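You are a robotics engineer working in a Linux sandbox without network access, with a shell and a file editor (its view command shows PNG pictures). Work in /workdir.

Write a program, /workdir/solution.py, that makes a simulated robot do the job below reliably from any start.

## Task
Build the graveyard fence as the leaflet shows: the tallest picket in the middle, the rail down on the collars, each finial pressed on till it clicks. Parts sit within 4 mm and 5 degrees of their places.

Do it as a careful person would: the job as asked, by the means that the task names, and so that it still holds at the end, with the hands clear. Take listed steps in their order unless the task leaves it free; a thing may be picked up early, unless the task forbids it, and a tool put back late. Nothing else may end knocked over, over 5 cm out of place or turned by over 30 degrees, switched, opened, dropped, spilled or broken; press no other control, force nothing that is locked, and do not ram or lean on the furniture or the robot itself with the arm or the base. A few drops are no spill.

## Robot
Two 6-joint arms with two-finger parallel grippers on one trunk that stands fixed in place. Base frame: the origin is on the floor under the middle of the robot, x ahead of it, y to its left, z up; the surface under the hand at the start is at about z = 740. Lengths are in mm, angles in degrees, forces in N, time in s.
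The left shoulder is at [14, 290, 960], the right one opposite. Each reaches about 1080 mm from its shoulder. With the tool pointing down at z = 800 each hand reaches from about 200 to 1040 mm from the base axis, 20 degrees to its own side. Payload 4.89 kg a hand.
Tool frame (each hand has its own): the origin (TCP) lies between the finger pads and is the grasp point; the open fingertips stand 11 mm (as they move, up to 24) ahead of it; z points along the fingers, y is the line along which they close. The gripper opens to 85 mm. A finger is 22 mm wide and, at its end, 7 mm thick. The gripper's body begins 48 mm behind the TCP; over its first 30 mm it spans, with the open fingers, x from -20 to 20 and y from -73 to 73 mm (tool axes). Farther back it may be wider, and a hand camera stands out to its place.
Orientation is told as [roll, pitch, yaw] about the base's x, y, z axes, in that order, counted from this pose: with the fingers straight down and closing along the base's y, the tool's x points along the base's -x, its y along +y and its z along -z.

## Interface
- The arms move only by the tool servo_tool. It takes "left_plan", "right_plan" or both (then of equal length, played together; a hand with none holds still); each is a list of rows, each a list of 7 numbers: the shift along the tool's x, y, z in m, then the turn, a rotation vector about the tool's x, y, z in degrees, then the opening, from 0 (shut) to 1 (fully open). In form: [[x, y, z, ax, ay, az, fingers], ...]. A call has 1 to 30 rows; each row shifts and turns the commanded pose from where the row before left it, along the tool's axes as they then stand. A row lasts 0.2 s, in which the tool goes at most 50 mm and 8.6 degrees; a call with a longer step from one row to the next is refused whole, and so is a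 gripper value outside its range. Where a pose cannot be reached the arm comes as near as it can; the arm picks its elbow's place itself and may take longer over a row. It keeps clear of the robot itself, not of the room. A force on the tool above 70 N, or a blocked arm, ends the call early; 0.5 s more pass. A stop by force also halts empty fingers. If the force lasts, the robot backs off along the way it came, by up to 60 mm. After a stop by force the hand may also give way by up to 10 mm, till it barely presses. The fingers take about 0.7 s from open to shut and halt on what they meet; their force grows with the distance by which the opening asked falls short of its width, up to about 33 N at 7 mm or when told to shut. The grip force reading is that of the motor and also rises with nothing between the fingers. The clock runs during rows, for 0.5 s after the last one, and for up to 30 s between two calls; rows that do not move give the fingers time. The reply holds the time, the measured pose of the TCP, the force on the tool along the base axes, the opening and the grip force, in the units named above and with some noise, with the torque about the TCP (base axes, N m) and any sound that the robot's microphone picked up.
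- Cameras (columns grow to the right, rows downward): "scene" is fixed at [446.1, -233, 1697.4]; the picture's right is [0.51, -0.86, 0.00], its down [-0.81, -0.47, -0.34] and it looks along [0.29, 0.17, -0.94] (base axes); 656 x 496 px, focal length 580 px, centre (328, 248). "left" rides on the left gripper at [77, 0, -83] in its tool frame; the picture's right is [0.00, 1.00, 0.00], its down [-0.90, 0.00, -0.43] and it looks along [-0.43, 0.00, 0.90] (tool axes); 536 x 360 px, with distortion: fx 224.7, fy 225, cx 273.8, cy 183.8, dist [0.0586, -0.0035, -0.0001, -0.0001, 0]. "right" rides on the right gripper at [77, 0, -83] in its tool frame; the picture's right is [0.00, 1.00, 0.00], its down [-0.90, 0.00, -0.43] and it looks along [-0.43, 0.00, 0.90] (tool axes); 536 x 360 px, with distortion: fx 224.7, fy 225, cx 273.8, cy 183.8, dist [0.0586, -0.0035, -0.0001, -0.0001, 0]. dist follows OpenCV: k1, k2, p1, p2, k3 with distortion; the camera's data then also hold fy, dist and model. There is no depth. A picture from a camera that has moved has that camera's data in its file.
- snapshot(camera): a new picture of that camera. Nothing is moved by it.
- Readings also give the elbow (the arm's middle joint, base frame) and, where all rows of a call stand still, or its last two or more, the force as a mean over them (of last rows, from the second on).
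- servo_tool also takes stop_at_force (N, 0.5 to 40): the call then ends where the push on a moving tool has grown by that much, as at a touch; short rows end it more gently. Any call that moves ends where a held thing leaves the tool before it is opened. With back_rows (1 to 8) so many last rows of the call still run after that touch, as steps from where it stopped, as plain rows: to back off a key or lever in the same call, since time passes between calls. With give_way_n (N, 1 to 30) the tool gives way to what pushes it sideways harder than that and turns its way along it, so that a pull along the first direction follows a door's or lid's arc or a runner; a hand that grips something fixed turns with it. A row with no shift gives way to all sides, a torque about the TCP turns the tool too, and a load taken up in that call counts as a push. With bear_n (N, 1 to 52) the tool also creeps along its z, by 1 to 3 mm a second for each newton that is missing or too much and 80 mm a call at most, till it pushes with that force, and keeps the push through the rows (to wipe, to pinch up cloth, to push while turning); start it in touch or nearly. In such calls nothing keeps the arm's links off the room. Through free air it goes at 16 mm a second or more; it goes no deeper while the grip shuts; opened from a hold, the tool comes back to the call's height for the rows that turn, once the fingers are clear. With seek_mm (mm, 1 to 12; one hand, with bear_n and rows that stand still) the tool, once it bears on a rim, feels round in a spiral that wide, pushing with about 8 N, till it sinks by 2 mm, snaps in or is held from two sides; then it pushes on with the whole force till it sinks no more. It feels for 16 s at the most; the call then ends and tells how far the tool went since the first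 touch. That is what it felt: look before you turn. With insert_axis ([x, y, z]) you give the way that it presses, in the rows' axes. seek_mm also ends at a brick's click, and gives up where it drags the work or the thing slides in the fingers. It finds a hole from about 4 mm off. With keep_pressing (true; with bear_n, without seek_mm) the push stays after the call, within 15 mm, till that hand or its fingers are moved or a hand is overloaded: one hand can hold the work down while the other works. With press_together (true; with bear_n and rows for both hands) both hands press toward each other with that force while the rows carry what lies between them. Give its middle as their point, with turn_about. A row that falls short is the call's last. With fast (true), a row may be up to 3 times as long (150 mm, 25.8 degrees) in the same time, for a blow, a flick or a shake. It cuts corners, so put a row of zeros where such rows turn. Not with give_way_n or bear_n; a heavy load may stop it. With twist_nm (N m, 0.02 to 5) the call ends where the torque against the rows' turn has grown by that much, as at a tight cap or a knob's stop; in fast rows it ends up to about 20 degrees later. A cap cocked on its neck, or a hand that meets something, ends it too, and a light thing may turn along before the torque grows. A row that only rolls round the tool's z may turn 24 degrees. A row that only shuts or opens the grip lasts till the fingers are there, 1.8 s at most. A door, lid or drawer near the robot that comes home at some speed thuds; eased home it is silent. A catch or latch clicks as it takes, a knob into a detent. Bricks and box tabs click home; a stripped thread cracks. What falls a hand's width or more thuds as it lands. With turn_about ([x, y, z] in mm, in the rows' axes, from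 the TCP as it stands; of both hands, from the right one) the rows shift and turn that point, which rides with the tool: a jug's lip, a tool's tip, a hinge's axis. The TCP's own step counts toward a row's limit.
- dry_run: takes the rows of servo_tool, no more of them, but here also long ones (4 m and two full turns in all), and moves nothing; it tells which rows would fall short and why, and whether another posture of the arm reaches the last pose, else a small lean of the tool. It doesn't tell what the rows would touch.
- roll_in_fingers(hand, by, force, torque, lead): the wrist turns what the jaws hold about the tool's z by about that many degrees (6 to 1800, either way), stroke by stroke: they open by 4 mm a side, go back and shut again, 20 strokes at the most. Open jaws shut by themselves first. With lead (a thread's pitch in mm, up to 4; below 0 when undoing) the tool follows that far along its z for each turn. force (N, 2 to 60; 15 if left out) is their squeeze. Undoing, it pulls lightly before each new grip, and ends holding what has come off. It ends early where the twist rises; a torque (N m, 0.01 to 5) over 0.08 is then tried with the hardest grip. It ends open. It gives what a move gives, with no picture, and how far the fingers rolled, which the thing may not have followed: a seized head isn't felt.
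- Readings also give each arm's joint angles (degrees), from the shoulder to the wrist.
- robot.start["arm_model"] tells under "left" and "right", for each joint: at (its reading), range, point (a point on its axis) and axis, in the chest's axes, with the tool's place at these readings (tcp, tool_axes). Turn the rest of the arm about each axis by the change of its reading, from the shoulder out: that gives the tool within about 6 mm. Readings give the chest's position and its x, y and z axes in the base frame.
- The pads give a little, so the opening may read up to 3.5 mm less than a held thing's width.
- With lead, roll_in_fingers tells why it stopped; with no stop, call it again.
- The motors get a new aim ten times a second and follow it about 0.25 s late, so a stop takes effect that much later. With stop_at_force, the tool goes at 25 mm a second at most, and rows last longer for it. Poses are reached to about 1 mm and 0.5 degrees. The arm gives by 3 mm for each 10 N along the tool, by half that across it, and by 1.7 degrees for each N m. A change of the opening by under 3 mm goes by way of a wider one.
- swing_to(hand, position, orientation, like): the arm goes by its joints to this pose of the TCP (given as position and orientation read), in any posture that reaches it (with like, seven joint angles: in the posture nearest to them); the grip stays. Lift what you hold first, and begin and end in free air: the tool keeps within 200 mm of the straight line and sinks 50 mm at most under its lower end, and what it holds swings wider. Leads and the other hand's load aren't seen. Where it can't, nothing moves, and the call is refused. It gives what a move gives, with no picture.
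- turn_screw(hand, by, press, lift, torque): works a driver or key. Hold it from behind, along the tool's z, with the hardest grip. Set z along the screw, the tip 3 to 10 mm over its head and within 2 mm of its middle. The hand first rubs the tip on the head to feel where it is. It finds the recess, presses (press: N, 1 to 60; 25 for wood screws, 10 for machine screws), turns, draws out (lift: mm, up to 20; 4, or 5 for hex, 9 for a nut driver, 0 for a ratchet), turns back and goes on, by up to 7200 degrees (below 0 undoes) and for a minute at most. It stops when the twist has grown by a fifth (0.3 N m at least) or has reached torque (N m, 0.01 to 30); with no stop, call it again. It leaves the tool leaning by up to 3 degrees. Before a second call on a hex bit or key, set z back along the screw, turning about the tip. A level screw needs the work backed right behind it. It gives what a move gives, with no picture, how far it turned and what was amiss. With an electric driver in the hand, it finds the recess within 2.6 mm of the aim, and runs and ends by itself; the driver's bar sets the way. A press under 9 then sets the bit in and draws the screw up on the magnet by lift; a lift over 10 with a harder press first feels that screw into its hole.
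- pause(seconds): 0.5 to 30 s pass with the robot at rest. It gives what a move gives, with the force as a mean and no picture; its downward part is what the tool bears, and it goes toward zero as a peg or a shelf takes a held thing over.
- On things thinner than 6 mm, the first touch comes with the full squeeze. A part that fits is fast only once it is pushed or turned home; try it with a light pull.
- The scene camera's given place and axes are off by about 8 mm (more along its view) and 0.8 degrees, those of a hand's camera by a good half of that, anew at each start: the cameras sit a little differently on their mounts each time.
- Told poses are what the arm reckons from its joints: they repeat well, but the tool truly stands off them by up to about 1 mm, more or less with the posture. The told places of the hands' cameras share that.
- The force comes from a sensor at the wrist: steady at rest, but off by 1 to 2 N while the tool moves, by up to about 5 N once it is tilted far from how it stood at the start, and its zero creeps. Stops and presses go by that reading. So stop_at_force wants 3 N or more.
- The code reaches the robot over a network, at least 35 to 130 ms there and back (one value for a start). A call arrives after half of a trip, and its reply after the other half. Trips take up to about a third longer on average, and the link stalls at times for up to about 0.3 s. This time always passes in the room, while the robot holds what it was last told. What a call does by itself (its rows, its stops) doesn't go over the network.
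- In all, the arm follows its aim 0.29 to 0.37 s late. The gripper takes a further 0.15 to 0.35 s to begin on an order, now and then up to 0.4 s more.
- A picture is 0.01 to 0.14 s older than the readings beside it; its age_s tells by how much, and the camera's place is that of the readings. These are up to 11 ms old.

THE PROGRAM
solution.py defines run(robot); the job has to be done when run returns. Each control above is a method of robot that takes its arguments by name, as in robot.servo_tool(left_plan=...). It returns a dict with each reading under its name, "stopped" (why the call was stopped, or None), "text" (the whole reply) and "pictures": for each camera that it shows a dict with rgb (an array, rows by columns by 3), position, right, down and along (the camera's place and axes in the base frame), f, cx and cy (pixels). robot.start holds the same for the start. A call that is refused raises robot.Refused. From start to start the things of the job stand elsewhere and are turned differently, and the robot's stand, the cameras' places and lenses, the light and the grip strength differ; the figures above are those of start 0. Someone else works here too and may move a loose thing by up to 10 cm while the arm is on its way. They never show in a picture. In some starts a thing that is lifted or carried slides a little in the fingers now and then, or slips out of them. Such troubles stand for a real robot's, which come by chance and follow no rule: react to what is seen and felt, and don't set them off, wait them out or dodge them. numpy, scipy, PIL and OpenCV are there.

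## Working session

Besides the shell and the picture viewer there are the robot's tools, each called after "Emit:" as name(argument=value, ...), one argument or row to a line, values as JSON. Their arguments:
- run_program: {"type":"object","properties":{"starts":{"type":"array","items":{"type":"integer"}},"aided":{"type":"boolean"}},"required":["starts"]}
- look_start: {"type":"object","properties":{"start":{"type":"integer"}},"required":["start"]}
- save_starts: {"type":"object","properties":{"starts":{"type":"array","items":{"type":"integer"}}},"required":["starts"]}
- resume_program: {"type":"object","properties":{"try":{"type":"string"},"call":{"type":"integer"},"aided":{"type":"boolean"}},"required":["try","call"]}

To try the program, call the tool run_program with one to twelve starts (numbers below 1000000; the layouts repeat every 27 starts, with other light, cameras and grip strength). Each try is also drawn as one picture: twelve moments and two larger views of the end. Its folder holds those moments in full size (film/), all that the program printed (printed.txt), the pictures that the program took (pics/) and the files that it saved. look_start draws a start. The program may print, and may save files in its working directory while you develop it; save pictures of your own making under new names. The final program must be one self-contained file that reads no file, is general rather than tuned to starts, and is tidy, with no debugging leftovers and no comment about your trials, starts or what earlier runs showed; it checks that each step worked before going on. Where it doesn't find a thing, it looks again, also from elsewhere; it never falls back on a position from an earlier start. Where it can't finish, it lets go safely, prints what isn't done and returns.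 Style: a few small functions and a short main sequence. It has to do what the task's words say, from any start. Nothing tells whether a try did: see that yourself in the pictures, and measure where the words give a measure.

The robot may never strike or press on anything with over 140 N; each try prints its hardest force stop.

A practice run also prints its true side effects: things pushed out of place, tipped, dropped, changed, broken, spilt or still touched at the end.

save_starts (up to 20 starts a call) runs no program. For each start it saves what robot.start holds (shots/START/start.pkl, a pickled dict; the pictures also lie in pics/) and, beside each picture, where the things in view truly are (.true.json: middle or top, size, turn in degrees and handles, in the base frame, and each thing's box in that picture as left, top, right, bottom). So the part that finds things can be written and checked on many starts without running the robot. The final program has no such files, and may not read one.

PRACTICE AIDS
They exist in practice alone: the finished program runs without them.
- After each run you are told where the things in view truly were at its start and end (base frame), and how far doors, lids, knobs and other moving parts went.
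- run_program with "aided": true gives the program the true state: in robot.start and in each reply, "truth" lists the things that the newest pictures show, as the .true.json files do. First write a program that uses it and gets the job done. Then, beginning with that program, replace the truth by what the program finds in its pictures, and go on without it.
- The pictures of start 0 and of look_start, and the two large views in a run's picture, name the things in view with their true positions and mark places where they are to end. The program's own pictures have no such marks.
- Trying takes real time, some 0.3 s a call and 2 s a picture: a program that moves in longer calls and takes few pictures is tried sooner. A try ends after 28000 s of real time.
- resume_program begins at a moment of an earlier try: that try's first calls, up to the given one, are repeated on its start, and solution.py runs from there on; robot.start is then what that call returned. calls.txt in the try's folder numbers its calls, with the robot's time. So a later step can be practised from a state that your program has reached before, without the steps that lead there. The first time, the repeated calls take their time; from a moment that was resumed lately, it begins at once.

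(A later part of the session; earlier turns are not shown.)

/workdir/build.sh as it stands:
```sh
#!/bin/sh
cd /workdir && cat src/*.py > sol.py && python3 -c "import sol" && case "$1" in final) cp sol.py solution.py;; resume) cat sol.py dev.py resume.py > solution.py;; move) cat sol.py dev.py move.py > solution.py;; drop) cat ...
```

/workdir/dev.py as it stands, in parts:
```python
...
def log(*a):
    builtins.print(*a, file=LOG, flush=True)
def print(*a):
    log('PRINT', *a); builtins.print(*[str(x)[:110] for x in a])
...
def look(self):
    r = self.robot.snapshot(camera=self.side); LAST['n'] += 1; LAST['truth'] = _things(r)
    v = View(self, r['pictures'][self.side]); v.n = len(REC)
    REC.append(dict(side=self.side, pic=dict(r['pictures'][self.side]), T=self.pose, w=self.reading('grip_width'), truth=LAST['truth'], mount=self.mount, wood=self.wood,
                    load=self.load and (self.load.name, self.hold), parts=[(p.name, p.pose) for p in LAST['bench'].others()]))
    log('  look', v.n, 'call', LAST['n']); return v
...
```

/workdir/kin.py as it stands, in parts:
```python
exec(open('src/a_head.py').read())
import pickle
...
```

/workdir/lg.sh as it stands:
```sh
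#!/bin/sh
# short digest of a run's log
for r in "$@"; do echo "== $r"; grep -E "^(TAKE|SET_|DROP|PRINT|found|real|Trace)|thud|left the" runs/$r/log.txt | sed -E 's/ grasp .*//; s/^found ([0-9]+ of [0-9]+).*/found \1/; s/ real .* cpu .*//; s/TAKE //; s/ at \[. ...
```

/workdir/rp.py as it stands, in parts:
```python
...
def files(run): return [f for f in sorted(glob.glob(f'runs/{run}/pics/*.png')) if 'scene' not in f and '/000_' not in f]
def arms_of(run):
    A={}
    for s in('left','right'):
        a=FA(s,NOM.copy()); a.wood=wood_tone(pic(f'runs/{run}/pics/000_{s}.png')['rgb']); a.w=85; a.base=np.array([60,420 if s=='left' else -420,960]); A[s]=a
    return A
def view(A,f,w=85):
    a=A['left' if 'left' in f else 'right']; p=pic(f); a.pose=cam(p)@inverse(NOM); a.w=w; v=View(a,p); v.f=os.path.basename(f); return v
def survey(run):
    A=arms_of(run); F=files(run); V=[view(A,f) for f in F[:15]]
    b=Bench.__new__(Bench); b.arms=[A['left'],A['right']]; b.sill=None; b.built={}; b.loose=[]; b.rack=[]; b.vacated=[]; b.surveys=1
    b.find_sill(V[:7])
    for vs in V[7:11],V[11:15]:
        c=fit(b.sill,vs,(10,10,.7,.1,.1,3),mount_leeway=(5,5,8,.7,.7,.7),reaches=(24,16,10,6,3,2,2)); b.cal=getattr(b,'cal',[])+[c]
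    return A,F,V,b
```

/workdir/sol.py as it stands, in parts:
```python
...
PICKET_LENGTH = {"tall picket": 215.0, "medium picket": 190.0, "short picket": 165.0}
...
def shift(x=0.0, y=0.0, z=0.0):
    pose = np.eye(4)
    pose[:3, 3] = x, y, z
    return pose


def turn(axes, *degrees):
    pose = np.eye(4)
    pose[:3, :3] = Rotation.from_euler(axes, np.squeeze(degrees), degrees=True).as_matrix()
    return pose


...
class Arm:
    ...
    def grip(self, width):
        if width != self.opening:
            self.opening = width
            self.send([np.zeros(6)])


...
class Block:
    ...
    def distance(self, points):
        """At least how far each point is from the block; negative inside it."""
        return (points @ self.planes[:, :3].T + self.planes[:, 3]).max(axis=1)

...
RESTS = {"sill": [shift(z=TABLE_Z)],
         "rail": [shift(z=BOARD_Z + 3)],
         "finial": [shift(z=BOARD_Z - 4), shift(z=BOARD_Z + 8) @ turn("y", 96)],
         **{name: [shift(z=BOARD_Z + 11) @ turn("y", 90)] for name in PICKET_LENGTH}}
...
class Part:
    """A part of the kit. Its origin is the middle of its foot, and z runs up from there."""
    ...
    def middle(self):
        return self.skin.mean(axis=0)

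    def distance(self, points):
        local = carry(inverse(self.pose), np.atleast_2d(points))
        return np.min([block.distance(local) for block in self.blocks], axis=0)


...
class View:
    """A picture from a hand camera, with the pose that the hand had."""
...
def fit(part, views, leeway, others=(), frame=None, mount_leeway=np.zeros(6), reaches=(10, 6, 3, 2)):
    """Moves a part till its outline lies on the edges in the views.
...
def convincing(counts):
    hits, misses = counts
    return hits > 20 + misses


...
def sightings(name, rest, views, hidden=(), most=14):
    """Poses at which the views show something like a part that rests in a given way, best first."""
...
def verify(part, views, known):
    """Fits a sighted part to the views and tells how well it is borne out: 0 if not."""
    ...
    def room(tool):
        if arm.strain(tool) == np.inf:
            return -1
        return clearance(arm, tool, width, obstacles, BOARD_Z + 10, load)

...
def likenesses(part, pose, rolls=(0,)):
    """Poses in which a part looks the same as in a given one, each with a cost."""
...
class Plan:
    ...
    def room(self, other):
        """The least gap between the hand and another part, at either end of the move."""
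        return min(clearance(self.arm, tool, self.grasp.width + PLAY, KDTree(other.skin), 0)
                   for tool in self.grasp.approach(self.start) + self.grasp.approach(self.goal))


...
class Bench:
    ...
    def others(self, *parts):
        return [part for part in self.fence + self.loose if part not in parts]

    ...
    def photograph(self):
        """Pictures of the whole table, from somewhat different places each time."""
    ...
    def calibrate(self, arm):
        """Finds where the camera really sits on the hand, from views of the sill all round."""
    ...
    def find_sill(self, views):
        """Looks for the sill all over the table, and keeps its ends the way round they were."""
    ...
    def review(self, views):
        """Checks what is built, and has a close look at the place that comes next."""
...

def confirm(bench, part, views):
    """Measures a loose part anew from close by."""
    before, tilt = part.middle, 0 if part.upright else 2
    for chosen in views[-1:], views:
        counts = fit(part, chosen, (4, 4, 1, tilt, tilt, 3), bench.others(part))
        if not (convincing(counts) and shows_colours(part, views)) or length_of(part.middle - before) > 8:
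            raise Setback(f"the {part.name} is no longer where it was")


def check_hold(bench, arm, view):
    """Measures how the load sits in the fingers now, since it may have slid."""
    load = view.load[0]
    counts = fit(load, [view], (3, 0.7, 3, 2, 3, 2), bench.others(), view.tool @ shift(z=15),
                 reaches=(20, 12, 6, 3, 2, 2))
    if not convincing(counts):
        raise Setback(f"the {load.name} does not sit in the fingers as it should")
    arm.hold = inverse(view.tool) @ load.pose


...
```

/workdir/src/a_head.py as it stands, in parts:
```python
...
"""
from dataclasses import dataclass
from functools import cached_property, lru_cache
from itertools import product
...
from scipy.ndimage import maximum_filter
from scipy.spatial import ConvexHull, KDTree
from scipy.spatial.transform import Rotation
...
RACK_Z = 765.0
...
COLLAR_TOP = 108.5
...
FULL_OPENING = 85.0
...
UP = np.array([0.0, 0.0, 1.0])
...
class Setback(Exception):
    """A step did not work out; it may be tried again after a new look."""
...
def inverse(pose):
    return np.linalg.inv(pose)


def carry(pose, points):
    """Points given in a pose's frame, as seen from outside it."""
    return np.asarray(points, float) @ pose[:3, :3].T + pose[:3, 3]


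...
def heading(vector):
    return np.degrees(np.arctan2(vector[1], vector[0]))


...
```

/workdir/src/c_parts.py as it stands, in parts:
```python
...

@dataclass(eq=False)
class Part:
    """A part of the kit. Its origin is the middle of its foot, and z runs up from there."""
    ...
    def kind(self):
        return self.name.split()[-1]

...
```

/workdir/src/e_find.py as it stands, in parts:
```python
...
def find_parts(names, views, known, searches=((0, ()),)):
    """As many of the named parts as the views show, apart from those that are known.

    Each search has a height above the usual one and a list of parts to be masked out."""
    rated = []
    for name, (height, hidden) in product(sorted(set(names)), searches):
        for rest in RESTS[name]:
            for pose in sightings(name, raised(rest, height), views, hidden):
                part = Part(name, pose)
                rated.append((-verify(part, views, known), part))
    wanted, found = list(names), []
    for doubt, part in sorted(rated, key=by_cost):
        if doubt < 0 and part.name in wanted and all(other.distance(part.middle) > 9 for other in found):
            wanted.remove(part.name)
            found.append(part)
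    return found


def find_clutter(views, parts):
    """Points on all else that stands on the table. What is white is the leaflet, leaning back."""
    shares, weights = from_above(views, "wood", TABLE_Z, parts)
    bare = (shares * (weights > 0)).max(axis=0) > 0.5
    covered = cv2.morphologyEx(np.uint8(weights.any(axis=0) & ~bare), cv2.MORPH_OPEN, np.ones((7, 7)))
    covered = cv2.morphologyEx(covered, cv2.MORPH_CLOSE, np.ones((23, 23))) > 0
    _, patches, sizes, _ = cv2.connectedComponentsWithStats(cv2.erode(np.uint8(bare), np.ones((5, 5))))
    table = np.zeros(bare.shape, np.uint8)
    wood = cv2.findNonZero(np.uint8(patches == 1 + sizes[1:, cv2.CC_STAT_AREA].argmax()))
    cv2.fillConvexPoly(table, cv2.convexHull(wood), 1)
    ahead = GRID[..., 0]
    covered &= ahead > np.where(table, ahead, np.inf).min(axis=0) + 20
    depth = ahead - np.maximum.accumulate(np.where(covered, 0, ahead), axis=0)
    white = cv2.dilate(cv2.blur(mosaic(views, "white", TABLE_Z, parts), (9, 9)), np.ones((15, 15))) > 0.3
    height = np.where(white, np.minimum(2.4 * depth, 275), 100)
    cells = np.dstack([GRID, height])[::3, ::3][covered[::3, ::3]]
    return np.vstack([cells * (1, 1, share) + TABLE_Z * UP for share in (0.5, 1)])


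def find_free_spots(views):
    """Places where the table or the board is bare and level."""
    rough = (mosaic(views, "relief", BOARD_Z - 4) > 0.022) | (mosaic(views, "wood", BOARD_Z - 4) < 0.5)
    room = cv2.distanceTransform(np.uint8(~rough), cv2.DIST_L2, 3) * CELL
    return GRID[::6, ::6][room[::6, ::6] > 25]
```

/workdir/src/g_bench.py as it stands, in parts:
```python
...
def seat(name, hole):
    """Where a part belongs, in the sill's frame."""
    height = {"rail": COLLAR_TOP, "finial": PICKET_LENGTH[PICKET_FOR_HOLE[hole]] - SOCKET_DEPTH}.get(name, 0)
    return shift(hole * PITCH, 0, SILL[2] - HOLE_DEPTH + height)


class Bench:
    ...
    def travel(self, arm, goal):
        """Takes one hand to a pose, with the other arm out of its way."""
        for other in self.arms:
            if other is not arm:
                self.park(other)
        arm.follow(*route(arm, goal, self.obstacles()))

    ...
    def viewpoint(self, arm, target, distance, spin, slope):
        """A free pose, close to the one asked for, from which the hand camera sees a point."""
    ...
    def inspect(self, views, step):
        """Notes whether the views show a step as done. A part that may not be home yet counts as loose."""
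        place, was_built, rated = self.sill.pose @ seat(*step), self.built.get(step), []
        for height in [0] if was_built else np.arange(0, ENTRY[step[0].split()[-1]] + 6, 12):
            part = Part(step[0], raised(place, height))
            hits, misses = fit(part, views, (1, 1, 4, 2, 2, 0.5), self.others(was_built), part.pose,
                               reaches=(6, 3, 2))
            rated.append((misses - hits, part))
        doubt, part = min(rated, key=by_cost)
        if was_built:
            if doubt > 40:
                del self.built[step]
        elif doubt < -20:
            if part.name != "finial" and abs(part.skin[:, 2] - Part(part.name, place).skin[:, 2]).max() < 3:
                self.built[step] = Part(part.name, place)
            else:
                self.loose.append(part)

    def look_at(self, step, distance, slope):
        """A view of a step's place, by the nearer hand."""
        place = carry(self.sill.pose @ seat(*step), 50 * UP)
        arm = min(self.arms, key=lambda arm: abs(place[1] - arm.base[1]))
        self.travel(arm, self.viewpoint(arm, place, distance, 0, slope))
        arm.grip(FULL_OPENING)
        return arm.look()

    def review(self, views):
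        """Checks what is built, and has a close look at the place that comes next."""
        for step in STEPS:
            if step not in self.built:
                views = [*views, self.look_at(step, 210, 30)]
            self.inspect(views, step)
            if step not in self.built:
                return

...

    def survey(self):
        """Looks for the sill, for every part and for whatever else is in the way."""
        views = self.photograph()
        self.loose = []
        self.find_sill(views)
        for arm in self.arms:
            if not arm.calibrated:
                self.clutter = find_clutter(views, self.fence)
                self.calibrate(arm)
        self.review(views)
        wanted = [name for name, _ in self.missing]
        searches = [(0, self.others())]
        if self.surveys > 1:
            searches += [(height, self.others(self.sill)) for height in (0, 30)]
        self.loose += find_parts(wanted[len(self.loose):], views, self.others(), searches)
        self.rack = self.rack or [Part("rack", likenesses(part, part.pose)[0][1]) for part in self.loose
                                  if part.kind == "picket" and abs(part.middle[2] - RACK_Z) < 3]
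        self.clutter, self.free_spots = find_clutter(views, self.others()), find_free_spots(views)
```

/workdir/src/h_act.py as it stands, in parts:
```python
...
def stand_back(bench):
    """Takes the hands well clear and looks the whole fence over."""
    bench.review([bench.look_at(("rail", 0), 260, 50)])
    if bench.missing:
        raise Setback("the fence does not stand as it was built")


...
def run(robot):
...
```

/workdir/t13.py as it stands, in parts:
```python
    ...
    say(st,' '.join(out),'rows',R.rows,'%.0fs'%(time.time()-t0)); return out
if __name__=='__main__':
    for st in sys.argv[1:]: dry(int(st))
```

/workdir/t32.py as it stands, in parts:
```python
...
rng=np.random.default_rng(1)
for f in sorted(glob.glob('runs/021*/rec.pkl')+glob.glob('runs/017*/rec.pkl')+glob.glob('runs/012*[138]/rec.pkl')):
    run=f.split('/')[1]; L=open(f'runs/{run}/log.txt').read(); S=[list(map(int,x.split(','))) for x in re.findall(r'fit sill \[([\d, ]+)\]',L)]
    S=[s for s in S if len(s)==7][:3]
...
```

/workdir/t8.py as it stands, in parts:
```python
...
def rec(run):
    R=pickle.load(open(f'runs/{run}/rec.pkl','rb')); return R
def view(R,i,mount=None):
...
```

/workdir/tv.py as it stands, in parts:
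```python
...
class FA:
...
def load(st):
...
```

View /workdir/v/m.png

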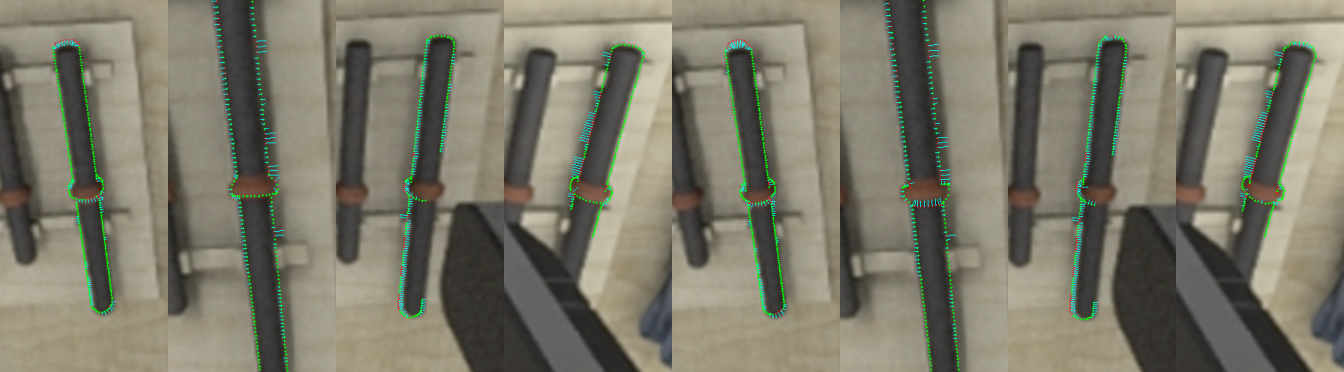

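```bash
cd /workdir && nproc && ls -d runs/0{17,18,19,20,21,22,23,24,25}_* | wc -l && cat > t36.py <<'EOF'
"""cache survey states"""
from rp import *
from multiprocessing import Pool
cv2.setNumThreads(1)
def one(run):
    f=f'v/sv_{run}.pkl'
    if os.path.exists(f): return
    try:
        A,F,V,b=survey(run); views=V[:7]; c=[]
        for name in PICKET_LENGTH:
            for pose in sightings(name,RESTS[name][0],views,b.others()):
                p=Part(name,pose); s=verify(p,views,b.others())
                if s>0: c.append((s,name,p.pose))
        pickle.dump(dict(mount={s:a.mount for s,a in A.items()},sill=b.sill.pose,cal=b.cal,c=c),open(f,'wb'))
    except Exception as e: print(run,repr(e))
if __name__=='__main__':
    runs=sorted(os.path.basename(d) for d in glob.glob('runs/02[1-9]_*')+glob.glob('runs/017_*'))
    t=time.time(); Pool(os.cpu_count()).map(one,runs,1); print(len(runs),time.time()-t)
EOF
OMP_NUM_THREADS=1 OPENBLAS_NUM_THREADS=1 python3 t36.py
```

```text
2
51
Still running in the background as job /tmp/bash_jobs.1000/15d502075061 (pid 8688).ls: cannot access 'runs/018_*': No such file or directory
ls: cannot access 'runs/019_*': No such file or directory
ls: cannot access 'runs/020_*': No such file or directory
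```

```bash
cd /workdir && ls v/sv_* | wc -l; cat > t37.py <<'EOF'
"""margins of picket identification"""
from rp import *
from multiprocessing import Pool
cv2.setNumThreads(1)
def state(run):
    D=pickle.load(open(f'v/sv_{run}.pkl','rb')); A=arms_of(run); F=files(run); V=[view(A,f) for f in F[:7]]
    for s in A: A[s].mount=D['mount'][s]
    sill=Part('sill',D['sill']); found=[]
    for s,n,pose in sorted(D['c'],key=lambda c:-c[0]):
        p=Part(n,pose)
        if all(o.distance(p.middle)>9 for o in found): found.append(p)
    return A,F,V,sill,sorted(found[:5],key=lambda p:-p.middle[1]),D
ORDER=['tall picket','short picket','medium picket','medium picket','short picket']
def rivals(p): return [Part(n,p.pose@shift(z=104.5)@turn('y',f)@shift(z=-104.5)) for n in PICKET_LENGTH for f in (0,180)]
def one(run):
    A,F,V,sill,P,D=state(run); out=[]
    for p,true in zip(P,ORDER):
        fit(p,V,(3,3,3,8,8,8),[sill],reaches=(4,3,2))
        ax=[]; 
        for r in rivals(p):
            c=np.array([fit(Part(r.name,r.pose),[v],(3,3,0.7,0.3,0.3,1),[sill],reaches=(6,3,2)) for v in V])
            ax.append((int((c[:,0]-c[:,1]).sum()),r.name==true and r.pose[0,2]>0,r.name))
        good=[a[0] for a in ax if a[1]][0]; bad=max(a for a in ax if not a[1])
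        out.append('%s%d%s'%('' if p.name==true and p.pose[0,2]>0 else '!',good-bad[0],bad[2][0]))
    print(run,*out,[(int(a),int(b)) for a,b in D['cal']],flush=True)
if __name__=='__main__':
    runs=sys.argv[1:] or sorted(f[5:-4] for f in glob.glob('v/sv_*.pkl'))
    t=time.time(); Pool(2).map(one,runs,1); print(time.time()-t)
EOF
```

```text
48
```

```bash
cd /workdir && cat /tmp/bash_jobs.1000/15d502075061/stdout; OMP_NUM_THREADS=1 OPENBLAS_NUM_THREADS=1 python3 t37.py > v/t37.txt; sed 's/_start/_/; s/\[.*//' v/t37.txt | sort | paste - - 
```

```text
2
51
51 627.1732823848724
017_20 54t 223m 178s 214s 287m 	017_22 61t 205m 185s 155s 189m 
017_23 72t 216m 210s 247s 274m 	017_24 80t 215m 178s 250s 265m 
017_25 106t 196m 206s 233s 266m 	017_26 76t 230m 235s 227s 320m 
017_36 93t 192m 162s 189s 240m 	017_40 68t 225m 185s 184s 261m 
017_48 90t 175m 153s 163s 194m 	017_55 98t 220m 184s 226s 305m 
017_59 79t 225m 188s 193s 261m 	017_73 27t 231m 149s 156s 222m 
021_202 92t 230m 179s 170s 256m 	021_213 32t 200m 165s 223s 282m 
021_228 72t 224m 170s 243s 300m 	021_240 53t 177m 168s 212s 332m 
021_243 53t 198m 187s 213s 283m 	021_249 84t 207m 204s !211s 269m 
021_251 65t 166m 136s 168s 207m 	021_252 84t 169m 136s 149s 211m 
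021_253 104t 232m 230s 252s 353m 	021_59 100t 233m 187s 181s 262m 
022_205 105t 193m 180s 194s 227m 	022_210 64t 171m 182s 136s 167m 
022_211 60t 119m 219s 152s 171m 	022_231 57t 196m 200s 233s 307m 
022_245 31t 222m 182s 177s 222m 	022_247 !89t 163m 163s 175s 217m 
023_205 110t 197m 184s 203s 217m 	023_207 83t 214m 163s 148s 314m 
023_231 38t 194m 206s 217s 276m 	023_233 52t 228m 186s 185s 257m 
024_1000 16m 222m 191s 214s 303m 	024_1001 60t 231m 195s 157s 223m 
024_1002 109t 212m 147s 179s 278m 	024_1003 116t 166m 157s 173s 213m 
024_1004 48t 237m 187s 179s 278m 	024_1005 85t 203m 202s 242s 263m 
024_1006 67t 260m 244s 265s 314m 	024_1007 19t 167m 148s 165s 202m 
024_1008 13m 179m 149s 159s 226m 	024_1009 69t 242m 204s 232s 332m 
025_1010 56t 188m 156s 175s 199m 	025_1011 -1t 229m 157s 212s 320m 
025_1012 61t 232m 170s 173s 248m 	025_1013 66t 219m 208s 221s 263m 
025_1014 58t 195m !199s 259s 254m 	025_1015 92t 194m 170s 206s 241m 
025_1016 !7m 300m 146s 179s 270m 	025_1017 !77t 225m 179s 156s 285m 
025_1018 126t 180m 149s 184s 210m 	104.21092653274536
```

```bash
cd /workdir && cp -r src src_025 && python3 - <<'EOF'
import re
def sub(f, a, b):
    s=open('src/'+f).read(); assert s.count(a)==1,(f,a,s.count(a)); open('src/'+f,'w').write(s.replace(a,b))
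sub('a_head.py','from dataclasses import dataclass\n','from contextlib import suppress\nfrom dataclasses import dataclass\n')
sub('e_find.py','''    Each search has a height above the usual one and a list of parts to be masked out."""
''','''    Each search has a height above the usual one and a list of parts to be masked out.
    One picket may still be taken for another."""
''')
sub('e_find.py','''    wanted, found = list(names), []
    for doubt, part in sorted(rated, key=by_cost):
        if doubt < 0 and part.name in wanted and all(other.distance(part.middle) > 9 for other in found):
            wanted.remove(part.name)
            found.append(part)
    return found
''','''    wanted, found = [kind_of(name) for name in names], []
    for doubt, part in sorted(rated, key=by_cost):
        if doubt < 0 and part.kind in wanted and all(other.distance(part.middle) > 9 for other in found):
            wanted.remove(part.kind)
            found.append(part)
    return found


def rival_pickets(part, views, others):
    """Each picket, either way round, on the axis and collar of a given one, with how badly it fits.

    The views are matched one by one, since the cameras disagree nearly as much as the rivals do."""
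    collar, rated = shift(z=COLLAR_TOP - 4), {}
    for name, flip in product(PICKET_LENGTH, (0, 180)):
        pose = part.pose @ collar @ turn("y", flip) @ inverse(collar)
        counts = [fit(Part(name, pose), [view], (3, 3, 1, 0.3, 0.3, 1), others) for view in views]
        rated[name, flip] = sum(misses - hits for hits, misses in counts), Part(name, pose)
    return rated
''')
sub('c_parts.py','''@dataclass(eq=False)
class Part:''','''def kind_of(name):
    return name.split()[-1]


@dataclass(eq=False)
class Part:''')
sub('c_parts.py','return self.name.split()[-1]','return kind_of(self.name)')
sub('g_bench.py','ENTRY[step[0].split()[-1]]','ENTRY[kind_of(step[0])]')
sub('g_bench.py','''    def look_at(self, step, distance, slope):
        """A view of a step's place, by the nearer hand."""
        place = carry(self.sill.pose @ seat(*step), 50 * UP)
        arm = min(self.arms, key=lambda arm: abs(place[1] - arm.base[1]))
        self.travel(arm, self.viewpoint(arm, place, distance, 0, slope))
        arm.grip(FULL_OPENING)
        return arm.look()
''','''    def look_at(self, point, distance, slope, axis=None):
        """A view of a point by the nearer hand. An axis, if one is given, runs across the picture."""
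        arm = min(self.arms, key=lambda arm: abs(point[1] - arm.base[1]))
        spin = 0 if axis is None else (heading(point - arm.base) - heading(axis)) % 180 - 90
        self.travel(arm, self.viewpoint(arm, point, distance, spin, slope))
        arm.grip(FULL_OPENING)
        return arm.look()

    def above(self, step):
        return carry(self.sill.pose @ seat(*step), 50 * UP)

    def identify(self, part, views):
        """Settles a lying picket's length and which end is its foot, with a close look if there is room."""
        with suppress(Setback):
            views = [*views, self.look_at(part.middle, 70, 0, axis=part.pose[:3, 2])]
        fit(part, views, (3, 3, 3, 2, 2, 2), self.others(part))
        _, best = min(rival_pickets(part, views, self.others(part)).values(), key=by_cost)
        part.name, part.pose = best.name, best.pose
        fit(part, views, (3, 3, 3, 2, 2, 2), self.others(part))
''')
sub('g_bench.py','self.look_at(step, 210, 30)','self.look_at(self.above(step), 210, 30)')
sub('h_act.py','bench.look_at(("rail", 0), 260, 50)','bench.look_at(bench.above(("rail", 0)), 260, 50)')
sub('g_bench.py','''        self.loose += find_parts(wanted[len(self.loose):], views, self.others(), searches)
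''','''        found = find_parts(wanted[len(self.loose):], views, self.others(), searches)
        self.loose += found
        self.clutter, self.free_spots = find_clutter(views, self.others()), find_free_spots(views)
        for part in sorted(found, key=lambda part: part.middle[1]):
            if part.kind == "picket":
                self.identify(part, views)
        if Counter(part.name for part in self.loose) - Counter(wanted):
            raise Setback("the pickets do not add up")
''')
sub('g_bench.py','''abs(part.middle[2] - RACK_Z) < 3]
        self.clutter, self.free_spots = find_clutter(views, self.others()), find_free_spots(views)
''','''abs(part.middle[2] - RACK_Z) < 3]
''')
sub('a_head.py','from contextlib import suppress\n','from collections import Counter\nfrom contextlib import suppress\n')
EOF
cat >> dev.py <<'EOF'
_rp = rival_pickets
def rival_pickets(part, views, others):
    LAST['quiet'] = 1; r = _rp(part, views, others); c = _rp(part, views[-1:], others) if len(views) > 2 else r; LAST['quiet'] = 0
    log('RIVALS', part.name, len(views), ' '.join('%s%s:%d/%d' % (k[0][0], '~' if k[1] else '', -r[k][0], -c[k][0]) for k in r)); return r
EOF
./build.sh
cat > t38.py <<'EOF'
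"""rival check on recorded standoff views"""
from rp import *
from multiprocessing import Pool
cv2.setNumThreads(1)
def one(run):
    R=pickle.load(open(f'runs/{run}/rec.pkl','rb')); L=open(f'runs/{run}/log.txt').read().split('\nTAKE ')[1:]; out=[]
    for l in L:
        if 'picket' not in l[:16] or '  look ' not in l: continue
        n=int(l.split('  look ')[1].split()[0]); name=' '.join(l.split()[:2]); at=np.array(l.split('at [')[1].split(']')[0].split(),float)
        r=R[n]; a=FA(r['side'],r['mount']); a.wood,a.pose,a.w=r['wood'],r['T'],r['w']; v=View(a,r['pic'])
        P=[Part(*p) for p in r['parts']]; p=min(P,key=lambda p:np.linalg.norm(p.middle-at)); O=[q for q in P if q is not p]
        if not convincing(fit(p,[v],(4,4,1,2,2,3),O)): out.append('gone'); continue
        d=rival_pickets(p,[v],O); me=d.pop((p.name,0))[0]
        out.append('%s%d/%d'%(name[0],min(c for c,_ in d.values())-me, min(c for k,(c,_) in d.items() if k[1])-me))
    print(run[4:].replace('start',''),*out,flush=True)
if __name__=='__main__': Pool(2).map(one,[f.split('/')[1] for f in sorted(glob.glob('runs/017*/rec.pkl')+glob.glob('runs/021*/rec.pkl'))],1)
EOF
OMP_NUM_THREADS=1 OPENBLAS_NUM_THREADS=1 python3 t38.py | paste - -
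```

```text
20 t25/38 m21/50 m25/50 s36/61 s43/67	22 t17/28 m21/57 m25/70 s48/77 s48/100
23 t13/13 m0/46 m15/59 s14/31 s37/49	24 t7/19 m23/37 m8/29 s44/52 s33/64
25 t9/21 m1/36 m2/54 s25/52 s36/63	26 t21/39 m23/61 m23/62 s41/65 s43/68
36 t-1/25 m-2/37 m-1/34 s28/51 s12/40	40 t11/24 m25/64 m23/56 s37/73 s40/101
48 t7/38 m0/46 m19/47 s36/60 s37/65	59
55 t1/29 m0/53 m0/34 s14/27 s26/48	73 t3/33 m18/44 m0/27 s40/73 s28/44
202 t17/17 m18/38 m21/57 s42/70 s47/78	213 t0/35 m5/38 m15/41 s36/57 s33/71
228 t-2/21 m5/52 m3/52 s34/55 s28/54	240 t5/31 m13/50 m17/46 s35/79 s35/51
243 t13/24 m32/74 m17/36 s49/101 s35/60	249 t8/33 m17/47 m15/40 s35/56 s37/61
251 t5/42 m21/57 m16/30 s38/58 s43/77	252 t15/41 m22/54 m28/68 s40/65 s42/86
253 t6/35 m25/55 m11/49 s41/75 s36/66	59 t11/24 m14/37 m1/39 s26/43 s39/40
```

```bash
cd /workdir && python3 - <<'EOF'
def sub(f, a, b):
    s=open('src/'+f).read(); assert s.count(a)==1,(f,a,s.count(a)); open('src/'+f,'w').write(s.replace(a,b))
def between(f,a,b,new):
    s=open('src/'+f).read(); i=s.index(a); j=s.index(b,i); open('src/'+f,'w').write(s[:i]+new+s[j:])
sub('a_head.py','from collections import Counter\n','')
sub('a_head.py','from scipy.spatial import ConvexHull','from scipy.optimize import linear_sum_assignment\nfrom scipy.spatial import ConvexHull')
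between('e_find.py','def rival_pickets','def find_clutter','''def rival_pickets(part, names, views, others):
    """Each named picket, either way round, on the axis and collar of a given one, with how badly it fits.

    The views are matched one by one, since the cameras disagree nearly as much as the rivals do."""
    collar, rated = shift(z=COLLAR_TOP - 4), {}
    for name, flip in product(PICKET_LENGTH.keys() & names, (0, 180)):
        rivals = [Part(name, part.pose @ collar @ turn("y", flip) @ inverse(collar)) for _ in views]
        counts = [fit(rival, [view], (3, 3, 1, 0.3, 0.3, 1), others) for rival, view in zip(rivals, views)]
        rated[name, flip] = sum(misses - hits for hits, misses in counts), rivals[-1]
    return rated


''')
between('g_bench.py','    def identify','    def review','')
between('g_bench.py','    def survey','# ----' if '# ----' in open('src/g_bench.py').read().split('def survey')[1] else 'abs(part.middle[2] - RACK_Z) < 3]','@@')
s=open('src/g_bench.py').read(); print(repr(s[s.index('@@'):]))
EOF
sed -n '/def survey/,$p' src_025/g_bench.py | tail -5; head -4 src/h_act.py
```

```text
'@@abs(part.middle[2] - RACK_Z) < 3]\n\n\n'
        self.rack = self.rack or [Part("rack", likenesses(part, part.pose)[0][1]) for part in self.loose
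                                  if part.kind == "picket" and abs(part.middle[2] - RACK_Z) < 3]
        self.clutter, self.free_spots = find_clutter(views, self.others()), find_free_spots(views)


# ---------------------------------------------------------------- handling

HANDY_SPOT = (560, -80)
```

```bash
cd /workdir && python3 - <<'EOF'
def sub(f, a, b):
    s=open('src/'+f).read(); assert s.count(a)==1,(f,a,s.count(a)); open('src/'+f,'w').write(s.replace(a,b))
sub('g_bench.py','@@abs(part.middle[2] - RACK_Z) < 3]\n','''    def tell_apart(self, pickets, names, views):
        """Settles which lying picket is which, and where its foot is, with a close look if there is room."""
        table = []
        for part in pickets:
            shown = views
            with suppress(Setback):
                shown = [*views, self.look_at(part.middle, 70, 0, axis=part.pose[:3, 2])]
            fit(part, shown, (3, 3, 3, 2, 2, 2), self.others(part))
            rivals = rival_pickets(part, names, shown, self.others(part))
            table.append([min(rivals[name, 0], rivals[name, 180], key=by_cost) for name in names])
        for row, column in zip(*linear_sum_assignment([[cost for cost, _ in line] for line in table])):
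            pickets[row].name, pickets[row].pose = names[column], table[row][column][1].pose

    def survey(self):
        """Looks for the sill, for every part and for whatever else is in the way."""
        views = self.photograph()
        self.loose = []
        self.find_sill(views)
        for arm in self.arms:
            if not arm.calibrated:
                self.clutter = find_clutter(views, self.fence)
                self.calibrate(arm)
        self.review(views)
        wanted = [name for name, _ in self.missing][len(self.loose):]
        searches = [(0, self.others())]
        if self.surveys > 1:
            searches += [(height, self.others(self.sill)) for height in (0, 30)]
        found = find_parts(wanted, views, self.others(), searches)
        self.loose += found
        self.clutter, self.free_spots = find_clutter(views, self.others()), find_free_spots(views)
        pickets = sorted((part for part in found if part.kind == "picket"), key=lambda part: part.middle[1])
        if pickets:
            self.tell_apart(pickets, [name for name in wanted if name in PICKET_LENGTH], views)
        self.rack = self.rack or [Part("rack", likenesses(part, part.pose)[0][1]) for part in pickets
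                                  if abs(part.middle[2] - RACK_Z) < 3]
''')
sub('h_act.py','''def check_hold(''','''def confirm_picket(bench, part, views):
    """Makes sure that no other picket, nor this one turned round, fits the views clearly better."""
    rivals = rival_pickets(part, [name for name, _ in bench.missing], views, bench.others(part))
    if min(cost for cost, _ in rivals.values()) < rivals[part.name, 0][0] - 10:
        raise Setback(f"that is not the foot of the {part.name}")


def check_hold(''')
sub('h_act.py','''    confirm(bench, part, views)
    bench.loose.remove(part)
''','''    confirm(bench, part, views)
    if part.kind == "picket":
        confirm_picket(bench, part, views)
    bench.loose.remove(part)
''')
s=open('dev.py').read(); s=s[:s.index('_rp = rival_pickets')]+'''_rp = rival_pickets
def rival_pickets(part, names, views, others):
    LAST['quiet'] = 1; r = _rp(part, names, views, others); c = _rp(part, names, views[-1:], others) if len(views) > 2 else r; LAST['quiet'] = 0
    log('RIVALS', part.name, len(views), ' '.join('%s%s:%d/%d' % (k[0][0], '~' if k[1] else '', -r[k][0], -c[k][0]) for k in sorted(r))); return r
'''; open('dev.py','w').write(s)
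EOF
./build.sh && awk 'length>110' sol.py; python3 -m pyflakes sol.py 2>&1 | head
```

```text
python3.13: No module named pyflakes
```

Emit:
run_program(
  starts=[1014,1016,1011,1008],
  aided=true,
)

```text
start 1014: the program ran to its end; ended at 675 s after 294 calls; force stops 0; side effects: none; picture: runs/026_start1014/film.png
truly, at the start (base frame, mm): fence sill middle [944.0, -165.0, 760.0], turned -88.0 degrees; short picket middle [702.0, 109.0, 765.0], turned -87.0 degrees; medium picket middle [719.0, 9.0, 765.0], turned -87.0 degrees; tall picket middle [724.0, 160.0, 765.0], turned -87.0 degrees; medium picket middle [717.0, 59.0, 765.0], turned -87.0 degrees; short picket middle [709.0, -41.0, 765.0], turned -87.0 degrees; fence rail middle [808.0, -241.0, 764.0], turned -87.0 degrees; finial middle [567.0, -378.0, 768.0], turned 131.0 degrees; finial middle [726.0, -324.0, 777.0], turned -115.0 degrees; finial middle [667.0, -354.0, 777.0], turned -114.0 degrees; finial middle [624.0, -108.0, 777.0], turned -153.0 degrees; finial middle [753.0, -269.0, 777.0], turned -119.0 degrees; blue jeans middle [770.0, 328.0, 804.0], its own corners (two of the hem, then the upper outer ends) [[726.0, 243.0, 807.0], [702.0, 265.0, 808.0], [865.0, 310.0, 812.0], [863.0, 297.0, 819.0]], the middle of its top edge [871.0, 419.0, 809.0], 25% lying open; folded blue jeans middle [761.0, 329.0, 779.0], turned -89.0 degrees; folded blue jeans middle [767.0, 339.0, 753.0], turned -91.0 degrees; parts board middle [736.0, -105.0, 752.0], turned -87.0 degrees
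truly, at the end (base frame, mm): fence sill middle [944.0, -165.0, 760.0], turned -88.0 degrees; short picket middle [939.0, -33.0, 831.0], turned -107.0 degrees; medium picket middle [946.0, -231.0, 844.0], turned -36.0 degrees; tall picket middle [944.0, -165.0, 856.0], turned -117.0 degrees; medium picket middle [941.0, -99.0, 844.0], turned -117.0 degrees; short picket middle [948.0, -297.0, 831.0], turned -106.0 degrees; fence rail middle [944.0, -165.0, 864.0], turned -88.0 degrees; finial middle [939.0, -33.0, 926.0], turned 164.0 degrees; finial middle [941.0, -99.0, 951.0], turned -70.0 degrees; finial middle [949.0, -297.0, 926.0], turned -105.0 degrees; finial middle [944.0, -165.0, 976.0], turned -155.0 degrees; finial middle [946.0, -231.0, 951.0], turned -112.0 degrees; parts board middle [736.0, -104.0, 752.0], turned -87.0 degrees; leaflet middle [1110.0, -95.0, 873.0], turned -90.0 degrees
Setback: the medium picket does not sit right
The fence is built.

start 1016: the program ran to its end; ended at 566 s after 264 calls; force stops 0; side effects: none; picture: runs/026_start1016/film.png
truly, at the start (base frame, mm): fence sill middle [785.0, -39.0, 760.0], turned -91.0 degrees; short picket middle [580.0, 195.0, 765.0], turned -90.0 degrees; medium picket middle [593.0, 95.0, 765.0], turned -90.0 degrees; tall picket middle [605.0, 245.0, 765.0], turned -90.0 degrees; medium picket middle [593.0, 145.0, 765.0], turned -90.0 degrees; short picket middle [580.0, 45.0, 765.0], turned -90.0 degrees; fence rail middle [669.0, -159.0, 764.0], turned -90.0 degrees; finial middle [496.0, -86.0, 777.0], turned -49.0 degrees; finial middle [866.0, 24.0, 768.0], turned 60.0 degrees; finial middle [474.0, -32.0, 768.0], turned -159.0 degrees; finial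 middle [489.0, -367.0, 768.0], turned -53.0 degrees; finial middle [611.0, -30.0, 777.0], turned -134.0 degrees; orange t-shirt middle [652.0, -471.0, 793.0], its own corners (two of the hem, then the upper outer ends) [[772.0, -451.0, 795.0], [768.0, -516.0, 790.0], [681.0, -542.0, 791.0], [686.0, -400.0, 793.0]], the middle of its top edge [777.0, -472.0, 789.0], 27% lying open; folded orange t-shirt middle [661.0, -478.0, 771.0], turned -89.0 degrees; blue jeans middle [670.0, 429.0, 804.0], its own corners (two of the hem, then the upper outer ends) [[626.0, 343.0, 807.0], [602.0, 366.0, 808.0], [765.0, 410.0, 812.0], [763.0, 397.0, 819.0]], the middle of its top edge [771.0, 519.0, 809.0], 25% lying open; folded orange t-shirt middle [669.0, -473.0, 750.0], turned -91.0 degrees
truly, at the end (base frame, mm): fence sill middle [785.0, -39.0, 760.0], turned -91.0 degrees; short picket middle [787.0, 93.0, 831.0], turned -97.0 degrees; medium picket middle [786.0, 27.0, 844.0], turned -109.0 degrees; tall picket middle [785.0, -39.0, 856.0], turned -122.0 degrees; medium picket middle [783.0, -105.0, 844.0], turned -97.0 degrees; short picket middle [782.0, -171.0, 831.0], turned -97.0 degrees; fence rail middle [785.0, -40.0, 864.0], turned -91.0 degrees; finial middle [782.0, -171.0, 926.0], turned -54.0 degrees; finial middle [786.0, 27.0, 951.0], turned 79.0 degrees; finial middle [787.0, 93.0, 926.0], turned -143.0 degrees; finial middle [785.0, -39.0, 976.0], turned 13.0 degrees; finial middle [783.0, -105.0, 951.0], turned -140.0 degrees; parts board middle [604.0, -20.0, 752.0], turned -90.0 degrees; blue jeans middle [670.0, 429.0, 804.0], its own corners (two of the hem, then the upper outer ends) [[626.0, 343.0, 807.0], [602.0, 366.0, 808.0], [765.0, 410.0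, 812.0], [763.0, 397.0, 819.0]], the middle of its top edge [771.0, 519.0, 809.0], 25% lying open; folded blue jeans middle [661.0, 429.0, 779.0], turned -89.0 degrees; folded blue jeans middle [667.0, 439.0, 753.0], turned -91.0 degrees
The fence is built.

start 1011: the program ran to its end; ended at 513 s after 244 calls; force stops 0; side effects: none; picture: runs/026_start1011/film.png
truly, at the start (base frame, mm): fence sill middle [788.0, -236.0, 760.0], turned -87.0 degrees; short picket middle [568.0, 122.0, 765.0], turned -89.0 degrees; medium picket middle [582.0, 22.0, 765.0], turned -89.0 degrees; tall picket middle [592.0, 172.0, 765.0], turned -89.0 degrees; medium picket middle [581.0, 72.0, 765.0], turned -89.0 degrees; short picket middle [570.0, -28.0, 765.0], turned -89.0 degrees; fence rail middle [669.0, -262.0, 764.0], turned 81.0 degrees; finial middle [593.0, -142.0, 777.0], turned -94.0 degrees; finial middle [541.0, -110.0, 777.0], turned 72.0 degrees; finial middle [538.0, -392.0, 777.0], turned -153.0 degrees; finial middle [507.0, -264.0, 777.0], turned -89.0 degrees; finial middle [485.0, -158.0, 777.0], turned -150.0 degrees; blue jeans middle [670.0, 329.0, 804.0], its own corners (two of the hem, then the upper outer ends) [[626.0, 243.0, 807.0], [602.0, 266.0, 808.0], [765.0, 310.0, 812.0], [763.0, 297.0, 819.0]], the middle of its top edge [771.0, 419.0, 809.0], 25% lying open; folded blue jeans middle [661.0, 329.0, 779.0], turned -89.0 degrees; parts board middle [594.0, -93.0, 752.0], turned -89.0 degrees; folded blue jeans middle [667.0, 339.0, 753.0], turned -91.0 degrees
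truly, at the end (base frame, mm): fence sill middle [788.0, -236.0, 760.0], turned -87.0 degrees; short picket middle [782.0, -104.0, 831.0], turned -117.0 degrees; medium picket middle [791.0, -302.0, 844.0], turned -93.0 degrees; tall picket middle [788.0, -236.0, 856.0], turned -129.0 degrees; medium picket middle [785.0, -170.0, 844.0], turned -93.0 degrees; short picket middle [794.0, -367.0, 831.0], turned -94.0 degrees; fence rail middle [788.0, -236.0, 864.0], turned 92.0 degrees; finial middle [785.0, -170.0, 951.0], turned -84.0 degrees; finial middle [794.0, -367.0, 926.0], turned 45.0 degrees; finial middle [791.0, -301.0, 951.0], turned -120.0 degrees; finial middle [788.0, -236.0, 976.0], turned -56.0 degrees; finial middle [782.0, -104.0, 926.0], turned -140.0 degrees; parts board middle [594.0, -93.0, 752.0], turned -89.0 degrees; orange t-shirt middle [652.0, -571.0, 793.0], its own corners (two of the hem, then the upper outer ends) [[772.0, -551.0, 795.0], [768.0, -616.0, 790.0], [681.0, -642.0, 791.0], [686.0, -500.0, 793.0]], the middle of its top edge [777.0, -572.0, 789.0], 27% lying open; blue jeans middle [670.0, 329.0, 804.0], its own corners (two of the hem, then the upper outer ends) [[626.0, 243.0, 807.0], [602.0, 266.0, 808.0], [765.0, 310.0, 812.0], [763.0, 297.0, 819.0]], the middle of its top edge [771.0, 419.0, 809.0], 25% lying open
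The fence is built.

start 1008: the program ran to its end; ended at 690 s after 289 calls; force stops 0; side effects: none; picture: runs/026_start1008/film.png
truly, at the start (base frame, mm): fence sill middle [760.0, -54.0, 760.0], turned -90.0 degrees; short picket middle [531.0, 145.0, 765.0], turned -90.0 degrees; medium picket middle [543.0, 45.0, 765.0], turned -90.0 degrees; tall picket middle [556.0, 195.0, 765.0], turned -90.0 degrees; medium picket middle [543.0, 95.0, 765.0], turned -90.0 degrees; short picket middle [531.0, -5.0, 765.0], turned -90.0 degrees; fence rail middle [619.0, -209.0, 764.0], turned -90.0 degrees; finial middle [480.0, -317.0, 777.0], turned 93.0 degrees; finial middle [539.0, -263.0, 777.0], turned 90.0 degrees; finial middle [410.0, -187.0, 768.0], turned 141.0 degrees; finial middle [463.0, -146.0, 777.0], turned 75.0 degrees; finial middle [412.0, -21.0, 768.0], turned 108.0 degrees; blue jeans middle [620.0, 378.0, 804.0], its own corners (two of the hem, then the upper outer ends) [[576.0, 293.0, 807.0], [552.0, 315.0, 808.0], [715.0, 360.0, 812.0], [713.0, 347.0, 819.0]], the middle of its top edge [721.0, 469.0, 809.0], 25% lying open; orange t-shirt middle [601.0, -522.0, 793.0], its own corners (two of the hem, then the upper outer ends) [[722.0, -501.0, 795.0], [718.0, -566.0, 790.0], [631.0, -593.0, 791.0], [636.0, -450.0, 793.0]], the middle of its top edge [727.0, -522.0, 789.0], 27% lying open; folded blue jeans middle [611.0, 379.0, 779.0], turned -89.0 degrees; folded orange t-shirt middle [611.0, -528.0, 771.0], turned -89.0 degrees
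truly, at the end (base frame, mm): fence sill middle [760.0, -54.0, 760.0], turned -90.0 degrees; short picket middle [760.0, 78.0, 831.0], turned -97.0 degrees; medium picket middle [760.0, 12.0, 844.0], turned -109.0 degrees; tall picket middle [759.0, -54.0, 856.0], turned -61.0 degrees; medium picket middle [759.0, -120.0, 844.0], turned -72.0 degrees; short picket middle [758.0, -186.0, 831.0], turned -86.0 degrees; fence rail middle [759.0, -55.0, 864.0], turned -90.0 degrees; finial middle [759.0, -120.0, 951.0], turned 160.0 degrees; finial middle [760.0, 77.0, 926.0], turned 108.0 degrees; finial middle [759.0, -54.0, 976.0], turned 171.0 degrees; finial middle [758.0, -186.0, 926.0], turned 94.0 degrees; finial middle [760.0, 12.0, 951.0], turned 93.0 degrees; parts board middle [554.0, -70.0, 752.0], turned -90.0 degrees; blue jeans middle [620.0, 378.0, 804.0], its own corners (two of the hem, then the upper outer ends) [[576.0, 293.0, 807.0], [552.0, 315.0, 808.0], [715.0, 360.0, 812.0], [713.0, 347.0, 819.0]], the middle of its top edge [721.0, 469.0, 809.0], 25% lying open; folded blue jeans middle [611.0, 379.0, 779.0], turned -89.0 degrees; folded blue jeans middle [617.0, 389.0, 753.0], turned -91.0 degrees
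Setback: that is not the foot of the tall picket
The fence is built.
```

```bash
cd /workdir; for s in 1008 1014 1016 1011; do echo == $s; grep -E "^RIVALS.* 8 " runs/026_start$s/log.txt | cut -c8-; grep -E "^mount" runs/026_start$s/log.txt | tr '\n' ' '; ./lg.sh 026_start$s | tail -1; done; grep -B22 -A1 "^PRINT Setback" runs/026_start1008/log.txt | grep -v -E "miss|send" | cut -c1-150 | tail -14
```

```text
== 1008
short picket 8 m:590/156 m~:278/84 s:862/197 s~:161/32 t:419/130 t~:318/109
medium picket 8 m:985/228 m~:560/139 s:782/193 s~:473/123 t:667/183 t~:559/155
medium picket 8 m:925/225 m~:541/145 s:739/189 s~:427/106 t:646/182 t~:522/155
short picket 8 m:564/149 m~:300/88 s:798/201 s~:201/75 t:413/125 t~:308/94
tall picket 8 m:719/211 m~:776/191 s:693/180 s~:703/158 t:877/251 t~:753/193
short picket 8 m:689/157 m~:313/80 s:1051/200 s~:193/58 t:488/133 t~:413/126
medium picket 8 m:1058/228 m~:632/148 s:833/195 s~:550/127 t:757/182 t~:677/157
medium picket 8 m:1030/231 m~:627/138 s:799/182 s~:529/119 t:748/186 t~:641/145
short picket 8 m:606/154 m~:318/70 s:868/202 s~:216/57 t:451/129 t~:328/105
tall picket 8 m:828/210 m~:924/196 s:700/186 s~:840/164 t:1064/251 t~:901/215
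mount [-4.2 -0.5 -9.3  0.4  0.1 -0.1] mount [-0.3 -1.   6.5  0.2  0.2 -0. ] descents 11 installs 11
== 1014
short picket 8 m:963/159 m~:669/80 s:1295/202 s~:444/62 t:782/134 t~:800/116
medium picket 8 m:1404/228 m~:933/136 s:1117/186 s~:704/115 t:1068/186 t~:1005/149
short picket 8 m:1263/197 m~:754/126 s:1021/178 s~:614/103 t:1009/178 t~:955/141
short picket 8 m:818/145 m~:501/69 s:1052/193 s~:334/63 t:660/123 t~:634/91
tall picket 8 m:1037/223 m~:992/193 s:937/195 s~:830/163 t:1207/256 t~:1089/184
short picket 8 m:1102/161 m~:640/85 s:1401/206 s~:416/66
medium picket 8 m:1342/219 m~:856/120 s:1041/183 s~:638/103
medium picket 8 m:850/155 m~:474/83 s:1094/174 s~:331/66
mount [3.  9.7 5.7 0.5 0.5 0. ] mount [ 4.4 -0.1  8.9  0.3 -0.1  0.1] descents 12 installs 12
== 1016
short picket 8 m:572/143 m~:297/87 s:917/194 s~:187/64 t:441/116 t~:396/98
medium picket 8 m:909/225 m~:481/119 s:674/176 s~:399/105 t:553/173 t~:508/133
medium picket 8 m:899/222 m~:559/117 s:772/192 s~:490/96 t:677/175 t~:588/142
short picket 8 m:450/147 m~:209/67 s:796/194 s~:153/52 t:297/119 t~:185/100
tall picket 8 m:824/218 m~:903/189 s:671/198 s~:838/173 t:1049/261 t~:924/194
mount [ 0.4  2.3 -9.2 -0.8 -0.   0.2] mount [-4.4 -5.7 -8.7  0.2  0.3 -0.1] descents 11 installs 11
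== 1011
short picket 8 m:669/156 m~:284/71 s:1043/205 s~:182/48 t:462/122 t~:370/123
medium picket 8 m:1035/226 m~:606/137 s:802/197 s~:486/108 t:733/180 t~:632/163
medium picket 8 m:1003/227 m~:613/127 s:806/188 s~:517/108 t:743/178 t~:659/136
short picket 8 m:551/148 m~:265/65 s:829/195 s~:191/63 t:406/113 t~:308/87
tall picket 8 m:866/232 m~:897/191 s:664/199 s~:796/164 t:1055/266 t~:928/208
mount [-0.5 -0.5  1.8 -0.8  0.3  0.1] mount [-4.3  1.8  0.3  0.3  0.2 -0.1] descents 11 installs 11
  fit medium picket [0, 1, 2, 3, 4, 5, 6, 18] 941 36 moved [-1.1 -0.1 -0.3 -0.2 -0.1 -0.3] err [-0.3 -0.6  0.3] tilt 90.1/90
RIVALS medium picket 8 m:925/225 m~:541/145 s:739/189 s~:427/106 t:646/182 t~:522/155
  look 19 call 45
  fit short picket [0, 1, 2, 3, 4, 5, 6, 19] 796 34 moved [-0.9 -0.5 -0.3 -0.  -0.3  0.7] err [-0.7 -0.5  0.3] tilt 90.2/90
RIVALS short picket 8 m:564/149 m~:300/88 s:798/201 s~:201/75 t:413/125 t~:308/94
  look 20 call 47
  fit tall picket [0, 1, 2, 3, 4, 5, 6, 20] 1057 67 moved [-1.2 -1.  -0.3 -0.2 -0.2 -0.8] err [-0.9 -0.5  0.5] tilt 90.1/90
RIVALS tall picket 8 m:719/211 m~:776/191 s:693/180 s~:703/158 t:877/251 t~:753/193
TAKE tall picket left cost 0.6 at [554.5 194.5 765.5] lean 58 grasp (array([-12.7,   0. ,  79.9]), 16) real 276 cpu 53
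  look 21 call 50
  fit tall picket [21] 225 2 moved [ 1.   1.2  1.2  0.2 -0.4  0.1] err [0.  0.3 0.1] tilt 89.5/90
  fit tall picket [21] 213 3 moved [ 0.2  0.  -0.1  0.   0.   0.1] err [-0.1  0.3 -0.2] tilt 89.5/90
RIVALS tall picket 1 m:222/222 m~:169/169 s:202/202 s~:154/154 t:210/210 t~:192/192
PRINT Setback: that is not the foot of the tall picket
```

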